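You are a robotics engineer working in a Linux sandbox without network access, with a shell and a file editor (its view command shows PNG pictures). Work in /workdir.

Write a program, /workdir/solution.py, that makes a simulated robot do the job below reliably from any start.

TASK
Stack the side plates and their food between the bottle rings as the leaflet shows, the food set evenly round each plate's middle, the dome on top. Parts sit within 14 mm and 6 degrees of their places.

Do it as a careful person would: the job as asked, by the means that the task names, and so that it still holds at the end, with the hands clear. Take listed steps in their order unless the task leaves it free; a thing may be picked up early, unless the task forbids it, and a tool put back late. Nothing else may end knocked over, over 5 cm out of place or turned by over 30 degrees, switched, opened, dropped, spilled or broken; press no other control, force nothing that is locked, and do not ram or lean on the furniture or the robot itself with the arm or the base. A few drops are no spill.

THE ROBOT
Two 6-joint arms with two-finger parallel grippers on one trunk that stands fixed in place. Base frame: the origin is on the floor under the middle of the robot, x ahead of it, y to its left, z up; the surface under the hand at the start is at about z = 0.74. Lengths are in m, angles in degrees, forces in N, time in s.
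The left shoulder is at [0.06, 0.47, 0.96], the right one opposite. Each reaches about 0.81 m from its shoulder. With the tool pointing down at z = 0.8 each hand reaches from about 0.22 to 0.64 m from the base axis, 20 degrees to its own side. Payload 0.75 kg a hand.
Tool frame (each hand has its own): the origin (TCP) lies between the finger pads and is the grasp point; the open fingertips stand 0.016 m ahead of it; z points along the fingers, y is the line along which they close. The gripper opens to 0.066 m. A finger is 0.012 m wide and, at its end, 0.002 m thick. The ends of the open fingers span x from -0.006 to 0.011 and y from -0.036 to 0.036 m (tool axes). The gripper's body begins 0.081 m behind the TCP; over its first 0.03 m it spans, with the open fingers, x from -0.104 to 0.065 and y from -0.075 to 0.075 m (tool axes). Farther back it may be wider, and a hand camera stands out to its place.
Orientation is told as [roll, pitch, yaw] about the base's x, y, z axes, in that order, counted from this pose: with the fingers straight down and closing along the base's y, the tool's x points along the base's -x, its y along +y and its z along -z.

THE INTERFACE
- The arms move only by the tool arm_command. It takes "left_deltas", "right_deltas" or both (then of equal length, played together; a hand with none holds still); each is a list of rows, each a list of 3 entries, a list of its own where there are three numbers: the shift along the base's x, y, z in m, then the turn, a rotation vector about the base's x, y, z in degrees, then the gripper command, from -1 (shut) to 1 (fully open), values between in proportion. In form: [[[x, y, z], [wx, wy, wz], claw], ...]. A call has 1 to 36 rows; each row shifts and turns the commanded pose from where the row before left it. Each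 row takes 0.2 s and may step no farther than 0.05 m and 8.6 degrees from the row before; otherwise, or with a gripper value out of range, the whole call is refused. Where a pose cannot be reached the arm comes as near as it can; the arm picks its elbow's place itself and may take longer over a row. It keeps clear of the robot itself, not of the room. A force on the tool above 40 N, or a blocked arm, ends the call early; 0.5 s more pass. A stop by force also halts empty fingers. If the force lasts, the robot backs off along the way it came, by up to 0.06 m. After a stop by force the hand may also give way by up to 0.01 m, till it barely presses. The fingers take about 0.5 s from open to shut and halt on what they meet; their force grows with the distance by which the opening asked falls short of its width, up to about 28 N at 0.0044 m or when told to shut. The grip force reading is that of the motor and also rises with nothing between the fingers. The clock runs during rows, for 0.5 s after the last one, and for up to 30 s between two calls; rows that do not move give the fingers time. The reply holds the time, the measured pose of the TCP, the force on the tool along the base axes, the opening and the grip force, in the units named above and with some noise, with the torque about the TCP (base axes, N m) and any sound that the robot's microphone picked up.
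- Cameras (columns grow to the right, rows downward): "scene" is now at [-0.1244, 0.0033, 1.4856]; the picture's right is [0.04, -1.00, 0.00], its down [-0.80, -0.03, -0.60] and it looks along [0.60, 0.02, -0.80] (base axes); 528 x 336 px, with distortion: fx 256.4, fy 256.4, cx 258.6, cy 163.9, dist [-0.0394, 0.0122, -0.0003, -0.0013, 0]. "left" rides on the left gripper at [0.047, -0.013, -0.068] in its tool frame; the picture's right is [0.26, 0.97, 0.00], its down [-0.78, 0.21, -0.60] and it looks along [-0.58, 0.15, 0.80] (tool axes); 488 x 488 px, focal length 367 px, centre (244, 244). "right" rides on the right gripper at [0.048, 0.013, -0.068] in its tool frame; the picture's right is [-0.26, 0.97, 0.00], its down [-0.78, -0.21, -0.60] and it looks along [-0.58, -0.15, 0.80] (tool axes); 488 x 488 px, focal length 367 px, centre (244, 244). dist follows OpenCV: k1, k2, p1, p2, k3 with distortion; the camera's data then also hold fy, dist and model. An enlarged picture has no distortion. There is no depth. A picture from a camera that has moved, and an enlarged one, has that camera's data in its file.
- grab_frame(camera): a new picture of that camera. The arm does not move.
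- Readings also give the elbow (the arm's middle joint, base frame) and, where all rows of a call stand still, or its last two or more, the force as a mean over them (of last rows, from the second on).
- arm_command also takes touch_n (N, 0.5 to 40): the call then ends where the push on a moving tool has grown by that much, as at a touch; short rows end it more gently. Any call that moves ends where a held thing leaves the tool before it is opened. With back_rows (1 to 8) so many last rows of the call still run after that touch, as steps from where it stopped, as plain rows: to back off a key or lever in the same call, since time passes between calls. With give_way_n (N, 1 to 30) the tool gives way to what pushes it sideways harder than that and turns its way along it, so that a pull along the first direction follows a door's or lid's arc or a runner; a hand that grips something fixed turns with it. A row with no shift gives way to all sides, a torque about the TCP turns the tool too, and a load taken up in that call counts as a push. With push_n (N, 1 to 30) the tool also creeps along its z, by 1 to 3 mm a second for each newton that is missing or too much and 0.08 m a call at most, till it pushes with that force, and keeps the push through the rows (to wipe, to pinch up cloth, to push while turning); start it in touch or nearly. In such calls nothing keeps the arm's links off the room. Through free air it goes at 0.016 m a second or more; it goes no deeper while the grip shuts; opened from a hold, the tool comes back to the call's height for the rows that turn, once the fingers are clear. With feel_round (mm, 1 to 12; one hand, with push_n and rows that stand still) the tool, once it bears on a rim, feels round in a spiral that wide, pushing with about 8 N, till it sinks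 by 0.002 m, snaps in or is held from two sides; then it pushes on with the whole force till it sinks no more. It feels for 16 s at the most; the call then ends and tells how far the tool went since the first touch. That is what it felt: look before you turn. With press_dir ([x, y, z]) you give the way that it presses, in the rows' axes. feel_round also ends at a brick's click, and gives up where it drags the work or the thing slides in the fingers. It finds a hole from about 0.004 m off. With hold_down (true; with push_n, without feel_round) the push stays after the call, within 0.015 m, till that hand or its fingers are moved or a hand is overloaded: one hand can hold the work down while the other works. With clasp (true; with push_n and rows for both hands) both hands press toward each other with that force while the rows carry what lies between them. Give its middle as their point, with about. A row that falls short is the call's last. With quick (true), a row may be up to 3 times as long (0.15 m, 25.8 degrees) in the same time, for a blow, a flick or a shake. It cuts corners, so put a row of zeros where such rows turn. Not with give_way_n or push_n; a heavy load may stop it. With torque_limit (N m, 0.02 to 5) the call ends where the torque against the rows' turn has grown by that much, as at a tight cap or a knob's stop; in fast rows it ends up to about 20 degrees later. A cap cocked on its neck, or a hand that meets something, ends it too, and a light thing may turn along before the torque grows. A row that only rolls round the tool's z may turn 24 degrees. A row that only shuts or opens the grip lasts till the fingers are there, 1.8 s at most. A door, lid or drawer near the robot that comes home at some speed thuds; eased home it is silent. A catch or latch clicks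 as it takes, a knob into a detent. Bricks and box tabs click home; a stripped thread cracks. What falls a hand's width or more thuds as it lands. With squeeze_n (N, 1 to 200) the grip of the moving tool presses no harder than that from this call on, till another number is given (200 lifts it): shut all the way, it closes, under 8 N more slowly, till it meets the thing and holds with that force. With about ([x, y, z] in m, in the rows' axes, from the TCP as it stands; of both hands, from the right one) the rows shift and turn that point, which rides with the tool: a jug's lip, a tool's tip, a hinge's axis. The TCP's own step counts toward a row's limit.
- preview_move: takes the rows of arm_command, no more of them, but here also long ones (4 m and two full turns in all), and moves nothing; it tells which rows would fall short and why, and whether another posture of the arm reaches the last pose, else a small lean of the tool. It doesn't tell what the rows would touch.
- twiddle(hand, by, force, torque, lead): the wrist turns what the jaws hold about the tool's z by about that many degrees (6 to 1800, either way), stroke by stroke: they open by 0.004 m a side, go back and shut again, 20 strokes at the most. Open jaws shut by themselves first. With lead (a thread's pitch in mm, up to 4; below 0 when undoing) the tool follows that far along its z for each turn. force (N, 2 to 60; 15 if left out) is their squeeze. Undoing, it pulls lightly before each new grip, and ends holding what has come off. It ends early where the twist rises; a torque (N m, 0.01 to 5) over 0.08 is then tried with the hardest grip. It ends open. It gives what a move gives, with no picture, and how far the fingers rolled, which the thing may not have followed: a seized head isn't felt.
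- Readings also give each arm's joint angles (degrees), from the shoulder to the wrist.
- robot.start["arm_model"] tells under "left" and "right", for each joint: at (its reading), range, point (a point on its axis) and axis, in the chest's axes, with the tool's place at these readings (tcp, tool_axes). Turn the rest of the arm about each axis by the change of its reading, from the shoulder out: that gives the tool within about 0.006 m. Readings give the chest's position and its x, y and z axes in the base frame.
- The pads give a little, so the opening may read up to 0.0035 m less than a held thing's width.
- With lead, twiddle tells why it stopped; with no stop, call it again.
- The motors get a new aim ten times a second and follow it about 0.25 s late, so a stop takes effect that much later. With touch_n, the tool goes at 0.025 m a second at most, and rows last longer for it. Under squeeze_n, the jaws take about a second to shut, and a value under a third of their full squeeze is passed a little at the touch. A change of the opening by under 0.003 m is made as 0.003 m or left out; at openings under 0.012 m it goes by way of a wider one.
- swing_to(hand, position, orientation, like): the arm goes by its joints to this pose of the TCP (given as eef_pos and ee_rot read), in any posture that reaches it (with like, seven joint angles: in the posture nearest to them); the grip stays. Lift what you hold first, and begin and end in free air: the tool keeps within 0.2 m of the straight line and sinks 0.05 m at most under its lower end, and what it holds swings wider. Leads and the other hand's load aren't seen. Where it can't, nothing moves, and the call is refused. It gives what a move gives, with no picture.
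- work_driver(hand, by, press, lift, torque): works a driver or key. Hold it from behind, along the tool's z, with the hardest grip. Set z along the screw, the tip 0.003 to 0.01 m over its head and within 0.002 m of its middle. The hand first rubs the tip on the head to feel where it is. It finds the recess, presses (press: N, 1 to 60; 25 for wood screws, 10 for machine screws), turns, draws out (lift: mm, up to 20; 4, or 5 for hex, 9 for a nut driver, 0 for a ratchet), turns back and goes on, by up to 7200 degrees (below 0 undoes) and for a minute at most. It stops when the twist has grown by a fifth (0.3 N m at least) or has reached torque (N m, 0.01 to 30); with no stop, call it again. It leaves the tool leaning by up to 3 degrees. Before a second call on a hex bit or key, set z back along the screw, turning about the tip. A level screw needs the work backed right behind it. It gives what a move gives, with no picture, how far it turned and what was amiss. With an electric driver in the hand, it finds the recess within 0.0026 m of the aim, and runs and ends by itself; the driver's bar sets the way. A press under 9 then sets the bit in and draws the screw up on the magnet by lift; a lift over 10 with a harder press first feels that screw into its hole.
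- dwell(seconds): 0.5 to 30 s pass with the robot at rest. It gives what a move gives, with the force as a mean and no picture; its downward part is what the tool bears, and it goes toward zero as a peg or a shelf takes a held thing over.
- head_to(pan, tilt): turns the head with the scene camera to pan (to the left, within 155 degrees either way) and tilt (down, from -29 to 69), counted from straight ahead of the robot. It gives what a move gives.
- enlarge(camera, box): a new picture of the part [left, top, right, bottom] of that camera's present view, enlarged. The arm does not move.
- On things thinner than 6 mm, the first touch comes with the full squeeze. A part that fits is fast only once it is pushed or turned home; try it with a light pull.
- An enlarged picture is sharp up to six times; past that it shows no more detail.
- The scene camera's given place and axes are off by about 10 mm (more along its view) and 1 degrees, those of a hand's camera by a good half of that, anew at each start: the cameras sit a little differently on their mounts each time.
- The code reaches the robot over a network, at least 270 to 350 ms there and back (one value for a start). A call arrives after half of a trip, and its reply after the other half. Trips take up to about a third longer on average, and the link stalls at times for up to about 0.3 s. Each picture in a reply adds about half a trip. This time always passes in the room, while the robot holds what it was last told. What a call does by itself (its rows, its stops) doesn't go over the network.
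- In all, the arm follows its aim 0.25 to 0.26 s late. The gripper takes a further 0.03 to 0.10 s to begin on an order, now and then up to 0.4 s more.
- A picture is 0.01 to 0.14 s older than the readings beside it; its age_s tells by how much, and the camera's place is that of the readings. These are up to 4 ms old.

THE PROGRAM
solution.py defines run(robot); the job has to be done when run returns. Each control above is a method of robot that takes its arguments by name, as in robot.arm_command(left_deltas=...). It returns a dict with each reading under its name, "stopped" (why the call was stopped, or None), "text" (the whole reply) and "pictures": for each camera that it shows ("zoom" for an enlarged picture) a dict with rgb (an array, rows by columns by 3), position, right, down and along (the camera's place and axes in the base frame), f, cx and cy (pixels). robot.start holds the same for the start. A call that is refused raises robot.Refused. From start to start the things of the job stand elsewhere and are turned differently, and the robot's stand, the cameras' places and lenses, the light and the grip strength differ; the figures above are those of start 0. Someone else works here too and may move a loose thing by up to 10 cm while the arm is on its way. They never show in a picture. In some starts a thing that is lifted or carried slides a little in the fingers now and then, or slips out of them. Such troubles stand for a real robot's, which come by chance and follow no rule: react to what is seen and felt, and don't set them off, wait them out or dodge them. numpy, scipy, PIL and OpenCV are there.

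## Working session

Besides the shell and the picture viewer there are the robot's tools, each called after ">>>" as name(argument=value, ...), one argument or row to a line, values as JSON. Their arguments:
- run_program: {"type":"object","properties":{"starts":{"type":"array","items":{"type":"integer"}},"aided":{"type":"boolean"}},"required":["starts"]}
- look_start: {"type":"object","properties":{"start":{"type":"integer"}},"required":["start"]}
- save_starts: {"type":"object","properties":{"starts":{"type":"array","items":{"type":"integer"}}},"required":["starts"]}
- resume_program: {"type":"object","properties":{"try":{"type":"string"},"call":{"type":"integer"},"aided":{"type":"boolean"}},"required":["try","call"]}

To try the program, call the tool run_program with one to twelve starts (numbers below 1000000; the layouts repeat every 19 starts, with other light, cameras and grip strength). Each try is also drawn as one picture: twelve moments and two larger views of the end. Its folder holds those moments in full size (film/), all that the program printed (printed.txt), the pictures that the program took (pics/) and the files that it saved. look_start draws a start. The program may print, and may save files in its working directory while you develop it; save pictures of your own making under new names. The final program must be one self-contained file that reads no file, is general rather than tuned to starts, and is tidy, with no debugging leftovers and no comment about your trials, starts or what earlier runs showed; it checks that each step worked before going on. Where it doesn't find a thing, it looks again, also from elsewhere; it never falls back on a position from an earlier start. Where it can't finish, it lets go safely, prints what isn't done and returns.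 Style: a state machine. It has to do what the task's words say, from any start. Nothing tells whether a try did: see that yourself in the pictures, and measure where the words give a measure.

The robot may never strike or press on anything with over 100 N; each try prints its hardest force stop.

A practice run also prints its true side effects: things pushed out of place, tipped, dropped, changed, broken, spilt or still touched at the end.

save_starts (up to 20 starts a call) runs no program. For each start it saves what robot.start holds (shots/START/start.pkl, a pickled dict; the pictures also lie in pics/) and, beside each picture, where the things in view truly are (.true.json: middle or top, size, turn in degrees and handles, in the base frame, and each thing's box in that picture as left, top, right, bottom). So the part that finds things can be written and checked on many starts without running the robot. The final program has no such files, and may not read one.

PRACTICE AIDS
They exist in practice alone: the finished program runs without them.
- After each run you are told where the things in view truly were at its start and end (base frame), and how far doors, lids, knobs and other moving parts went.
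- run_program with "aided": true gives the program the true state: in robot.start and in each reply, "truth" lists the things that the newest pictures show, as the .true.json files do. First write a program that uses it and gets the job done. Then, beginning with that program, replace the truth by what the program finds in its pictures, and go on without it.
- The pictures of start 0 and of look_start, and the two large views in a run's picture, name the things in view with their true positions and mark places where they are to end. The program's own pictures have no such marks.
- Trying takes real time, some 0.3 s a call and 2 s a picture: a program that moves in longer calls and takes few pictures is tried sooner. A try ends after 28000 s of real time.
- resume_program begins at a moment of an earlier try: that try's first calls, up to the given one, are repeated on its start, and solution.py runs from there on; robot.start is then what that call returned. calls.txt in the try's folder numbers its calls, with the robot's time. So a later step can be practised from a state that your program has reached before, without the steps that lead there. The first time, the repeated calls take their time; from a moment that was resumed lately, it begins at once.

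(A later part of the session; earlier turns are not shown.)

>>> run_program(
  starts=[200,201,202,203,204,205,206,207,208,209],
)

```text
start 200: the program ran to its end; ended at 1224 s after 653 calls; force stops 0; side effects: none; picture: runs/023_start200/film.png
truly, at the start (base frame, m): navy side plate middle [0.588, 0.015, 0.75], turned -104.0 degrees; pale blue side plate middle [0.594, 0.271, 0.75], turned -86.0 degrees; patterned side plate middle [0.6, -0.277, 0.75], turned -76.0 degrees; bottle ring middle [0.393, 0.391, 0.77], turned -85.0 degrees; bottle ring middle [0.379, 0.223, 0.77], turned -95.0 degrees; bottle dome middle [0.388, -0.256, 0.792], turned -81.0 degrees; apple piece middle [0.412, 0.085, 0.764], turned -95.0 degrees; apple piece middle [0.356, 0.085, 0.764], turned -95.0 degrees; apple piece middle [0.414, 0.0, 0.764], turned -90.0 degrees; brownie middle [0.306, 0.007, 0.759], turned -68.0 degrees; brownie middle [0.431, -0.15, 0.758], turned 5.0 degrees; mini pepper middle [0.354, -0.065, 0.761], turned 4.0 degrees; mini pepper middle [0.354, -0.113, 0.761], turned 6.0 degrees; snack board middle [0.383, -0.005, 0.745], turned -90.0 degrees
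truly, at the end (base frame, m): navy side plate middle [0.57, 0.497, 0.75], turned -4.0 degrees; pale blue side plate middle [0.568, 0.498, 0.816], turned -56.0 degrees; patterned side plate middle [0.571, 0.499, 0.882], turned -10.0 degrees; bottle ring middle [0.57, 0.496, 0.842], turned -1.0 degrees; bottle ring middle [0.573, 0.498, 0.776], turned 0.0 degrees; bottle dome middle [0.574, 0.5, 0.93], turned 89.0 degrees; apple piece middle [0.545, 0.484, 0.76], turned -60.0 degrees; brownie middle [0.544, 0.498, 0.825], turned -90.0 degrees; mini pepper middle [0.597, 0.5, 0.889], turned -89.0 degrees; mini pepper middle [0.549, 0.499, 0.889], turned 91.0 degrees
The stack is complete.

start 201: the program ran to its end; ended at 1168 s after 616 calls; force stops 0; side effects: none; picture: runs/023_start201/film.png
truly, at the start (base frame, m): navy side plate middle [0.551, -0.147, 0.75], turned -92.0 degrees; pale blue side plate middle [0.532, 0.102, 0.75], turned -78.0 degrees; patterned side plate middle [0.581, -0.467, 0.75], turned -84.0 degrees; bottle ring middle [0.326, 0.228, 0.77], turned -88.0 degrees; bottle ring middle [0.322, 0.011, 0.77], turned -95.0 degrees; bottle dome middle [0.337, -0.56, 0.792], turned -48.0 degrees; apple piece middle [0.363, -0.116, 0.764], turned -96.0 degrees; apple piece middle [0.307, -0.115, 0.764], turned -96.0 degrees; apple piece middle [0.365, -0.2, 0.764], turned -90.0 degrees; brownie middle [0.288, -0.194, 0.763], turned 56.0 degrees; brownie middle [0.365, -0.29, 0.763], turned -85.0 degrees; mini pepper middle [0.568, -0.303, 0.751], turned 11.0 degrees; mini pepper middle [0.294, -0.277, 0.761], turned 87.0 degrees; snack board middle [0.333, -0.205, 0.745], turned -90.0 degrees
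truly, at the end (base frame, m): navy side plate middle [0.498, -0.669, 0.75], turned 177.0 degrees; pale blue side plate middle [0.499, -0.671, 0.816], turned 150.0 degrees; patterned side plate middle [0.5, -0.671, 0.882], turned -109.0 degrees; bottle ring middle [0.498, -0.669, 0.842], turned -90.0 degrees; bottle ring middle [0.496, -0.667, 0.776], turned -180.0 degrees; bottle dome middle [0.502, -0.67, 0.93], turned -1.0 degrees; apple piece middle [0.5, -0.639, 0.76], turned -179.0 degrees; apple piece middle [0.474, -0.684, 0.76], turned -60.0 degrees; brownie middle [0.474, -0.67, 0.825], turned 90.0 degrees; brownie middle [0.521, -0.67, 0.825], turned -90.0 degrees; mini pepper middle [0.522, -0.67, 0.889], turned -90.0 degrees; mini pepper middle [0.48, -0.666, 0.889], turned 89.0 degrees; snack board middle [0.333, -0.205, 0.745], turned -90.0 degrees
carry: stopped in row 15 (right hand): the held thing left the tool; the commanded pose is now the measured one
The stack is complete.

start 202: the program ran to its end; ended at 1143 s after 598 calls; force stops 0; side effects: none; picture: runs/023_start202/film.png
truly, at the start (base frame, m): navy side plate middle [0.591, -0.136, 0.75], turned -102.0 degrees; pale blue side plate middle [0.603, 0.124, 0.75], turned -96.0 degrees; patterned side plate middle [0.649, -0.379, 0.75], turned -84.0 degrees; bottle ring middle [0.391, 0.297, 0.77], turned -107.0 degrees; bottle ring middle [0.388, 0.104, 0.77], turned -68.0 degrees; bottle dome middle [0.394, -0.489, 0.792], turned 173.0 degrees; apple piece middle [0.42, -0.049, 0.764], turned -94.0 degrees; apple piece middle [0.364, -0.051, 0.764], turned -94.0 degrees; apple piece middle [0.424, -0.134, 0.764], turned -89.0 degrees; brownie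 middle [0.324, -0.148, 0.761], turned 29.0 degrees; brownie middle [0.434, -0.255, 0.763], turned 78.0 degrees; mini pepper middle [0.366, -0.201, 0.761], turned 5.0 degrees; mini pepper middle [0.341, -0.266, 0.761], turned 55.0 degrees; snack board middle [0.393, -0.14, 0.745], turned -88.0 degrees
truly, at the end (base frame, m): navy side plate middle [0.568, -0.585, 0.75], turned 179.0 degrees; pale blue side plate middle [0.57, -0.584, 0.816], turned 175.0 degrees; patterned side plate middle [0.57, -0.584, 0.882], turned -109.0 degrees; bottle ring middle [0.573, -0.586, 0.842], turned 179.0 degrees; bottle ring middle [0.569, -0.584, 0.776], turned -179.0 degrees; bottle dome middle [0.573, -0.586, 0.93], turned -90.0 degrees; apple piece middle [0.545, -0.6, 0.76], turned -60.0 degrees; apple piece middle [0.568, -0.554, 0.76], turned -179.0 degrees; brownie middle [0.547, -0.584, 0.825], turned -90.0 degrees; mini pepper middle [0.595, -0.584, 0.889], turned -90.0 degrees; mini pepper middle [0.554, -0.584, 0.889], turned 90.0 degrees
The stack is complete.

start 203: the program ran to its end; ended at 1304 s after 711 calls; force stops 0; side effects: none; picture: runs/023_start203/film.png
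truly, at the start (base frame, m): navy side plate middle [0.535, 0.037, 0.75], turned 166.0 degrees; pale blue side plate middle [0.543, 0.276, 0.75], turned -92.0 degrees; patterned side plate middle [0.563, -0.297, 0.75], turned 179.0 degrees; bottle ring middle [0.387, 0.454, 0.77], turned -90.0 degrees; bottle ring middle [0.323, 0.253, 0.77], turned -93.0 degrees; bottle dome middle [0.332, -0.275, 0.792], turned 152.0 degrees; apple piece middle [0.355, 0.073, 0.764], turned -95.0 degrees; apple piece middle [0.299, 0.072, 0.764], turned -95.0 degrees; apple piece middle [0.359, -0.012, 0.764], turned -89.0 degrees; brownie middle [0.282, 0.001, 0.763], turned -7.0 degrees; brownie middle [0.36, -0.102, 0.763], turned -84.0 degrees; mini pepper middle [0.299, -0.078, 0.761], turned 4.0 degrees; mini pepper middle [0.3, -0.126, 0.761], turned 7.0 degrees; snack board middle [0.327, -0.018, 0.745], turned -89.0 degrees; stacking leaflet middle [0.808, 0.334, 0.873], turned -93.0 degrees
truly, at the end (base frame, m): navy side plate middle [0.427, -0.469, 0.75], turned 25.0 degrees; pale blue side plate middle [0.426, -0.467, 0.816], turned 37.0 degrees; patterned side plate middle [0.425, -0.467, 0.882], turned 136.0 degrees; bottle ring middle [0.425, -0.466, 0.842], turned -90.0 degrees; bottle ring middle [0.427, -0.467, 0.776], turned 1.0 degrees; bottle dome middle [0.427, -0.468, 0.93], turned 90.0 degrees; apple piece middle [0.404, -0.484, 0.76], turned -59.0 degrees; apple piece middle [0.428, -0.44, 0.76], turned -178.0 degrees; brownie middle [0.401, -0.468, 0.825], turned 90.0 degrees; mini pepper middle [0.406, -0.47, 0.889], turned 92.0 degrees; mini pepper middle [0.447, -0.469, 0.889], turned -90.0 degrees
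grip: something is in the way of the right hand
The stack is complete.

start 204: the program ran to its end; ended at 1338 s after 733 calls; force stops 0; side effects: none; picture: runs/023_start204/film.png
truly, at the start (base frame, m): navy side plate middle [0.536, -0.095, 0.75], turned 178.0 degrees; pale blue side plate middle [0.538, 0.168, 0.75], turned -98.0 degrees; patterned side plate middle [0.574, -0.346, 0.75], turned -96.0 degrees; bottle ring middle [0.328, 0.318, 0.77], turned -82.0 degrees; bottle ring middle [0.327, 0.116, 0.77], turned -93.0 degrees; bottle dome middle [0.377, -0.408, 0.792], turned -176.0 degrees; apple piece middle [0.36, -0.012, 0.764], turned -97.0 degrees; apple piece middle [0.304, -0.011, 0.764], turned -97.0 degrees; apple piece middle [0.36, -0.097, 0.764], turned -92.0 degrees; brownie middle [0.299, -0.126, 0.763], turned 13.0 degrees; brownie middle [0.358, -0.187, 0.763], turned -86.0 degrees; mini pepper middle [0.288, -0.195, 0.761], turned 167.0 degrees; mini pepper middle [0.383, -0.291, 0.751], turned -10.0 degrees; snack board middle [0.329, -0.101, 0.745], turned -91.0 degrees
truly, at the end (base frame, m): navy side plate middle [0.524, 0.408, 0.75], turned -46.0 degrees; pale blue side plate middle [0.524, 0.407, 0.816], turned -61.0 degrees; patterned side plate middle [0.522, 0.407, 0.882], turned -39.0 degrees; bottle ring middle [0.523, 0.406, 0.842], turned -90.0 degrees; bottle ring middle [0.523, 0.404, 0.776], turned -1.0 degrees; bottle dome middle [0.525, 0.409, 0.93], turned 1.0 degrees; apple piece middle [0.497, 0.391, 0.76], turned -58.0 degrees; brownie middle [0.5, 0.406, 0.825], turned -90.0 degrees; mini pepper middle [0.546, 0.407, 0.889], turned -89.0 degrees; mini pepper middle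 [0.504, 0.408, 0.89], turned 92.0 degrees
The stack is complete.

start 205: the program ran to its end; ended at 1343 s after 724 calls; force stops 0; side effects: none; picture: runs/023_start205/film.png
truly, at the start (base frame, m): navy side plate middle [0.581, -0.022, 0.75], turned -89.0 degrees; pale blue side plate middle [0.602, 0.267, 0.75], turned -101.0 degrees; patterned side plate middle [0.638, -0.309, 0.75], turned -71.0 degrees; bottle ring middle [0.381, 0.401, 0.77], turned 176.0 degrees; bottle ring middle [0.387, 0.218, 0.77], turned -78.0 degrees; bottle dome middle [0.412, -0.324, 0.792], turned -89.0 degrees; apple piece middle [0.418, 0.019, 0.764], turned -93.0 degrees; apple piece middle [0.362, 0.017, 0.764], turned -93.0 degrees; apple piece middle [0.424, -0.066, 0.764], turned -88.0 degrees; brownie middle [0.348, -0.066, 0.763], turned -77.0 degrees; brownie middle [0.438, -0.188, 0.763], turned 101.0 degrees; mini pepper middle [0.314, -0.28, 0.751], turned -94.0 degrees; mini pepper middle [0.301, 0.055, 0.751], turned 78.0 degrees; snack board middle [0.393, -0.072, 0.745], turned -87.0 degrees
truly, at the end (base frame, m): navy side plate middle [0.519, -0.505, 0.75], turned 149.0 degrees; pale blue side plate middle [0.52, -0.505, 0.816], turned 51.0 degrees; patterned side plate middle [0.518, -0.505, 0.882], turned -97.0 degrees; bottle ring middle [0.521, -0.505, 0.842], turned 0.0 degrees; bottle ring middle [0.519, -0.506, 0.776], turned 89.0 degrees; bottle dome middle [0.519, -0.505, 0.93], turned -91.0 degrees; apple piece middle [0.519, -0.474, 0.76], turned -179.0 degrees; apple piece middle [0.492, -0.521, 0.76], turned -61.0 degrees; brownie middle [0.494, -0.503, 0.825], turned 90.0 degrees; mini pepper middle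 [0.538, -0.504, 0.889], turned -89.0 degrees; mini pepper middle [0.498, -0.505, 0.889], turned 89.0 degrees
carry: stopped in row 9 (right hand): the held thing left the tool; the commanded pose is now the measured one
lift: stopped in row 5 (right hand): the held thing left the tool; the commanded pose is now the measured one
The stack is complete.

start 206: the program ran to its end; ended at 1440 s after 791 calls; force stops 0; side effects: none; picture: runs/023_start206/film.png
truly, at the start (base frame, m): navy side plate middle [0.609, -0.105, 0.75], turned -91.0 degrees; pale blue side plate middle [0.578, 0.137, 0.75], turned -85.0 degrees; patterned side plate middle [0.626, -0.418, 0.75], turned 31.0 degrees; bottle ring middle [0.374, 0.258, 0.77], turned -98.0 degrees; bottle ring middle [0.39, 0.081, 0.77], turned -92.0 degrees; bottle dome middle [0.406, -0.403, 0.792], turned -98.0 degrees; apple piece middle [0.418, -0.068, 0.764], turned -96.0 degrees; apple piece middle [0.362, -0.067, 0.764], turned -96.0 degrees; apple piece middle [0.419, -0.153, 0.764], turned -91.0 degrees; brownie middle [0.357, -0.151, 0.763], turned -91.0 degrees; brownie middle [0.418, -0.243, 0.763], turned -86.0 degrees; mini pepper middle [0.333, -0.211, 0.761], turned 160.0 degrees; mini pepper middle [0.362, -0.28, 0.761], turned 90.0 degrees; snack board middle [0.387, -0.157, 0.745], turned -91.0 degrees
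truly, at the end (base frame, m): navy side plate middle [0.484, -0.6, 0.75], turned 165.0 degrees; pale blue side plate middle [0.478, -0.599, 0.816], turned 116.0 degrees; patterned side plate middle [0.48, -0.602, 0.882], turned -9.0 degrees; bottle ring middle [0.478, -0.597, 0.842], turned -88.0 degrees; bottle ring middle [0.482, -0.602, 0.776], turned 180.0 degrees; bottle dome middle [0.481, -0.604, 0.93], turned -89.0 degrees; apple piece middle [0.457, -0.614, 0.76], turned -59.0 degrees; apple piece middle [0.483, -0.569, 0.76], turned -178.0 degrees; brownie middle [0.456, -0.6, 0.825], turned -89.0 degrees; mini pepper middle [0.461, -0.606, 0.889], turned 90.0 degrees; mini pepper middle [0.502, -0.601, 0.889], turned -90.0 degrees
carry: stopped in row 18 (right hand): the held thing left the tool; the commanded pose is now the measured one
carry: stopped in row 6 (right hand): the held thing left the tool; the commanded pose is now the measured one
The stack is complete.

start 207: the program ran to its end; ended at 1153 s after 632 calls; force stops 0; side effects: none; picture: runs/023_start207/film.png
truly, at the start (base frame, m): navy side plate middle [0.587, -0.168, 0.75], turned -78.0 degrees; pale blue side plate middle [0.586, 0.071, 0.75], turned -176.0 degrees; patterned side plate middle [0.618, -0.414, 0.75], turned 0.0 degrees; bottle ring middle [0.49, 0.294, 0.77], turned -100.0 degrees; bottle ring middle [0.398, 0.131, 0.77], turned -95.0 degrees; bottle dome middle [0.41, -0.46, 0.792], turned -95.0 degrees; apple piece middle [0.412, -0.06, 0.764], turned -102.0 degrees; apple piece middle [0.357, -0.054, 0.764], turned -102.0 degrees; apple piece middle [0.405, -0.144, 0.764], turned -97.0 degrees; brownie middle [0.339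, -0.151, 0.763], turned -178.0 degrees; brownie middle [0.407, -0.262, 0.763], turned 7.0 degrees; mini pepper middle [0.338, -0.203, 0.761], turned -3.0 degrees; mini pepper middle [0.332, -0.319, 0.751], turned -97.0 degrees; snack board middle [0.373, -0.146, 0.745], turned -96.0 degrees
truly, at the end (base frame, m): navy side plate middle [0.532, -0.613, 0.75], turned -176.0 degrees; pale blue side plate middle [0.53, -0.614, 0.816], turned 65.0 degrees; patterned side plate middle [0.529, -0.616, 0.882], turned -36.0 degrees; bottle ring middle [0.529, -0.614, 0.842], turned -179.0 degrees; bottle ring middle [0.53, -0.614, 0.776], turned -89.0 degrees; bottle dome middle [0.531, -0.618, 0.93], turned -90.0 degrees; apple piece middle [0.507, -0.628, 0.76], turned -58.0 degrees; apple piece middle [0.534, -0.585, 0.76], turned -180.0 degrees; brownie middle [0.505, -0.613, 0.825], turned 90.0 degrees; mini pepper middle [0.509, -0.618, 0.889], turned 89.0 degrees; mini pepper middle [0.55, -0.617, 0.889], turned -90.0 degrees
The stack is complete.

start 208: the program ran to its end; ended at 1329 s after 698 calls; force stops 0; side effects: none; picture: runs/023_start208/film.png
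truly, at the start (base frame, m): navy side plate middle [0.585, -0.144, 0.75], turned -167.0 degrees; pale blue side plate middle [0.591, 0.151, 0.75], turned -94.0 degrees; patterned side plate middle [0.625, -0.42, 0.75], turned -3.0 degrees; bottle ring middle [0.389, 0.244, 0.77], turned -93.0 degrees; bottle ring middle [0.37, 0.086, 0.77], turned -89.0 degrees; bottle dome middle [0.381, -0.448, 0.792], turned -79.0 degrees; apple piece middle [0.398, -0.063, 0.764], turned -92.0 degrees; apple piece middle [0.342, -0.067, 0.764], turned -92.0 degrees; apple piece middle [0.405, -0.148, 0.764], turned -87.0 degrees; brownie middle [0.305, -0.144, 0.762], turned 48.0 degrees; brownie middle [0.432, -0.241, 0.763], turned -85.0 degrees; mini pepper middle [0.349, -0.217, 0.761], turned 7.0 degrees; mini pepper middle [0.312, -0.284, 0.758], turned -151.0 degrees; snack board middle [0.374, -0.155, 0.745], turned -86.0 degrees
truly, at the end (base frame, m): navy side plate middle [0.5, -0.606, 0.75], turned 100.0 degrees; pale blue side plate middle [0.506, -0.609, 0.816], turned 141.0 degrees; patterned side plate middle [0.504, -0.61, 0.882], turned -38.0 degrees; bottle ring middle [0.508, -0.609, 0.842], turned -90.0 degrees; bottle ring middle [0.504, -0.609, 0.776], turned 179.0 degrees; bottle dome middle [0.508, -0.612, 0.93], turned -90.0 degrees; apple piece middle [0.477, -0.624, 0.76], turned -60.0 degrees; apple piece middle [0.504, -0.579, 0.76], turned -179.0 degrees; brownie middle [0.487, -0.609, 0.825], turned 90.0 degrees; mini pepper middle [0.529, -0.612, 0.889], turned -90.0 degrees; mini pepper middle [0.486, -0.614, 0.889], turned 89.0 degrees
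carry: stopped in row 20 (right hand): the held thing left the tool; the commanded pose is now the measured one
The stack is complete.

start 209: the program ran to its end; ended at 1173 s after 627 calls; force stops 0; side effects: none; picture: runs/023_start209/film.png
truly, at the start (base frame, m): navy side plate middle [0.574, -0.143, 0.75], turned -88.0 degrees; pale blue side plate middle [0.58, 0.109, 0.75], turned -91.0 degrees; patterned side plate middle [0.69, -0.382, 0.75], turned -89.0 degrees; bottle ring middle [0.46, 0.328, 0.77], turned -84.0 degrees; bottle ring middle [0.372, 0.134, 0.77], turned -93.0 degrees; bottle dome middle [0.447, -0.439, 0.792], turned 107.0 degrees; apple piece middle [0.407, -0.063, 0.764], turned -94.0 degrees; apple piece middle [0.351, -0.065, 0.764], turned -94.0 degrees; apple piece middle [0.412, -0.148, 0.764], turned -88.0 degrees; brownie middle [0.299, -0.131, 0.758], turned 86.0 degrees; brownie middle [0.433, -0.294, 0.76], turned -157.0 degrees; mini pepper middle [0.354, -0.215, 0.761], turned 5.0 degrees; mini pepper middle [0.311, -0.295, 0.752], turned 112.0 degrees; snack board middle [0.381, -0.154, 0.745], turned -88.0 degrees
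truly, at the end (base frame, m): navy side plate middle [0.533, -0.61, 0.75], turned 169.0 degrees; pale blue side plate middle [0.529, -0.609, 0.816], turned 149.0 degrees; patterned side plate middle [0.53, -0.612, 0.882], turned -134.0 degrees; bottle ring middle [0.528, -0.606, 0.842], turned -90.0 degrees; bottle ring middle [0.53, -0.61, 0.776], turned 90.0 degrees; bottle dome middle [0.535, -0.615, 0.93], turned 90.0 degrees; apple piece middle [0.505, -0.624, 0.76], turned -60.0 degrees; apple piece middle [0.53, -0.579, 0.76], turned -180.0 degrees; brownie middle [0.506, -0.608, 0.825], turned 90.0 degrees; mini pepper middle [0.554, -0.613, 0.889], turned -90.0 degrees; mini pepper middle [0.511, -0.613, 0.89], turned 89.0 degrees
The stack is complete.
```

View /workdir/runs/023_start200/film.png

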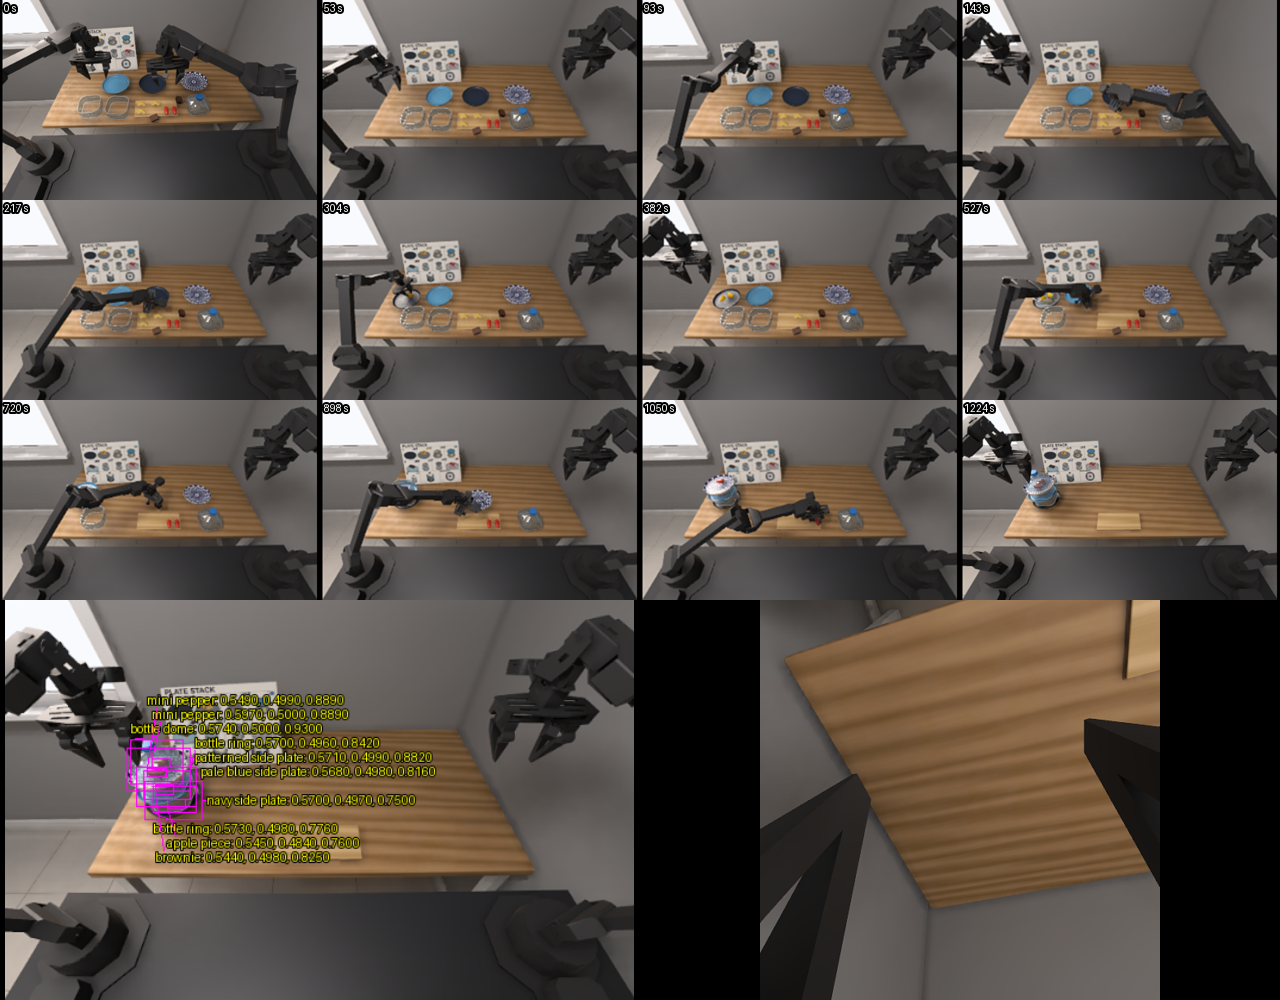

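```bash
cd /workdir; ls runs/023_start206 runs/023_start206/film; ls runs/023_start206/pics | wc -l; ls runs/023_start206/pics | tail -20; tail -30 runs/023_start206/calls.txt | cut -c1-160; cat mont.py; df -h . | tail -1
```

```text
runs/023_start206:
calls.txt
film
film.png
pics
printed.txt
solution.py

runs/023_start206/film:
00_0s.png
01_49s.png
02_91s.png
03_147s.png
04_220s.png
05_313s.png
06_500s.png
07_693s.png
08_906s.png
09_1060s.png
10_1243s.png
11_1440s.png
756
829_right.json
829_right.png
830_zoom.json
830_zoom.png
833_right.json
833_right.png
834_zoom.json
834_zoom.png
842_right.json
842_right.png
843_zoom.json
843_zoom.png
845_zoom.json
845_zoom.png
846_zoom.json
846_zoom.png
847_zoom.json
847_zoom.png
848_zoom.json
848_zoom.png
762 1395.9 s enlarge
763 1396.4 s enlarge
764 1396.9 s enlarge
765 1397.3 s enlarge
766 1397.8 s enlarge
767 1400.0 s arm_command
768 1401.6 s arm_command
769 1404.0 s arm_command
770 1406.0 s arm_command
771 1408.2 s arm_command
772 1408.5 s grab_frame
773 1408.9 s enlarge
774 1417.7 s arm_command
775 1418.9 s arm_command
776 1419.2 s grab_frame
777 1419.6 s enlarge
778 1421.5 s arm_command
779 1423.5 s arm_command
780 1424.7 s arm_command
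781 1425.9 s arm_command
782 1427.3 s arm_command
783 1430.3 s arm_command
784 1431.5 s arm_command
785 1431.8 s grab_frame
786 1432.2 s enlarge
787 1437.8 s arm_command
788 1438.1 s enlarge
789 1438.5 s enlarge
790 1439.0 s enlarge
791 1439.4 s enlarge
import pickle,sys,numpy as np,cv2
def mont(ims,n,out,size=None,labels=None):
    if size: ims=[cv2.resize(i,size,interpolation=cv2.INTER_AREA) for i in ims]
    H=max(i.shape[0] for i in ims);W=max(i.shape[1] for i in ims)
    M=np.zeros(((len(ims)+n-1)//n*H,n*W,3),np.uint8)
    for k,i in enumerate(ims):
        i=i.copy(); cv2.putText(i,str(labels[k] if labels else k),(4,18),0,0.6,(255,255,0),2)
        M[k//n*H:k//n*H+i.shape[0],k%n*W:k%n*W+i.shape[1]]=i
    cv2.imwrite(out,M[...,::-1])
if __name__=='__main__':
    L=pickle.load(open(sys.argv[1],'rb')); idx=eval(sys.argv[2]); n=int(sys.argv[3])
    sz=(int(sys.argv[4]),)*2 if len(sys.argv)>4 else None
    mont([L[i]['pic']['rgb'] for i in idx],n,'v/o.png',sz,list(idx))
/dev/vda        252G   11G   71G  14% /
```

View /workdir/start0/pics/000_scene.png

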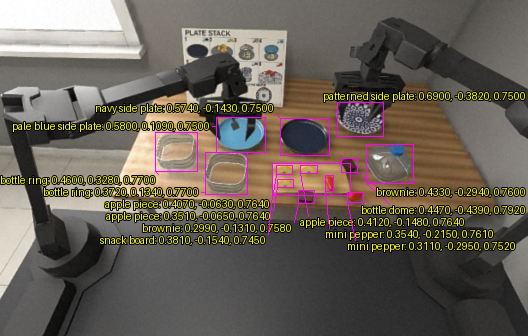

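```bash
cd /workdir; python3 -c "
import cv2
i=cv2.imread('runs/023_start200/film.png')[670:880,100:260]
cv2.imwrite('v/o.png',cv2.resize(i,None,fx=4,fy=4,interpolation=cv2.INTER_CUBIC))"; cat runs/023_start206/pics/842_right.json; ls v/leaf*
```

```text
{"position": [0.4322, -0.593, 1.1005], "right": [0.1771, 0.9828, -0.0525], "down": [0.7724, -0.1057, 0.6262], "along": [0.6099, -0.1515, -0.7778], "f": 367.2, "cx": 244.0, "cy": 244.0, "age_s": 0.035}v/leaf.png
v/leaf_full.png
```

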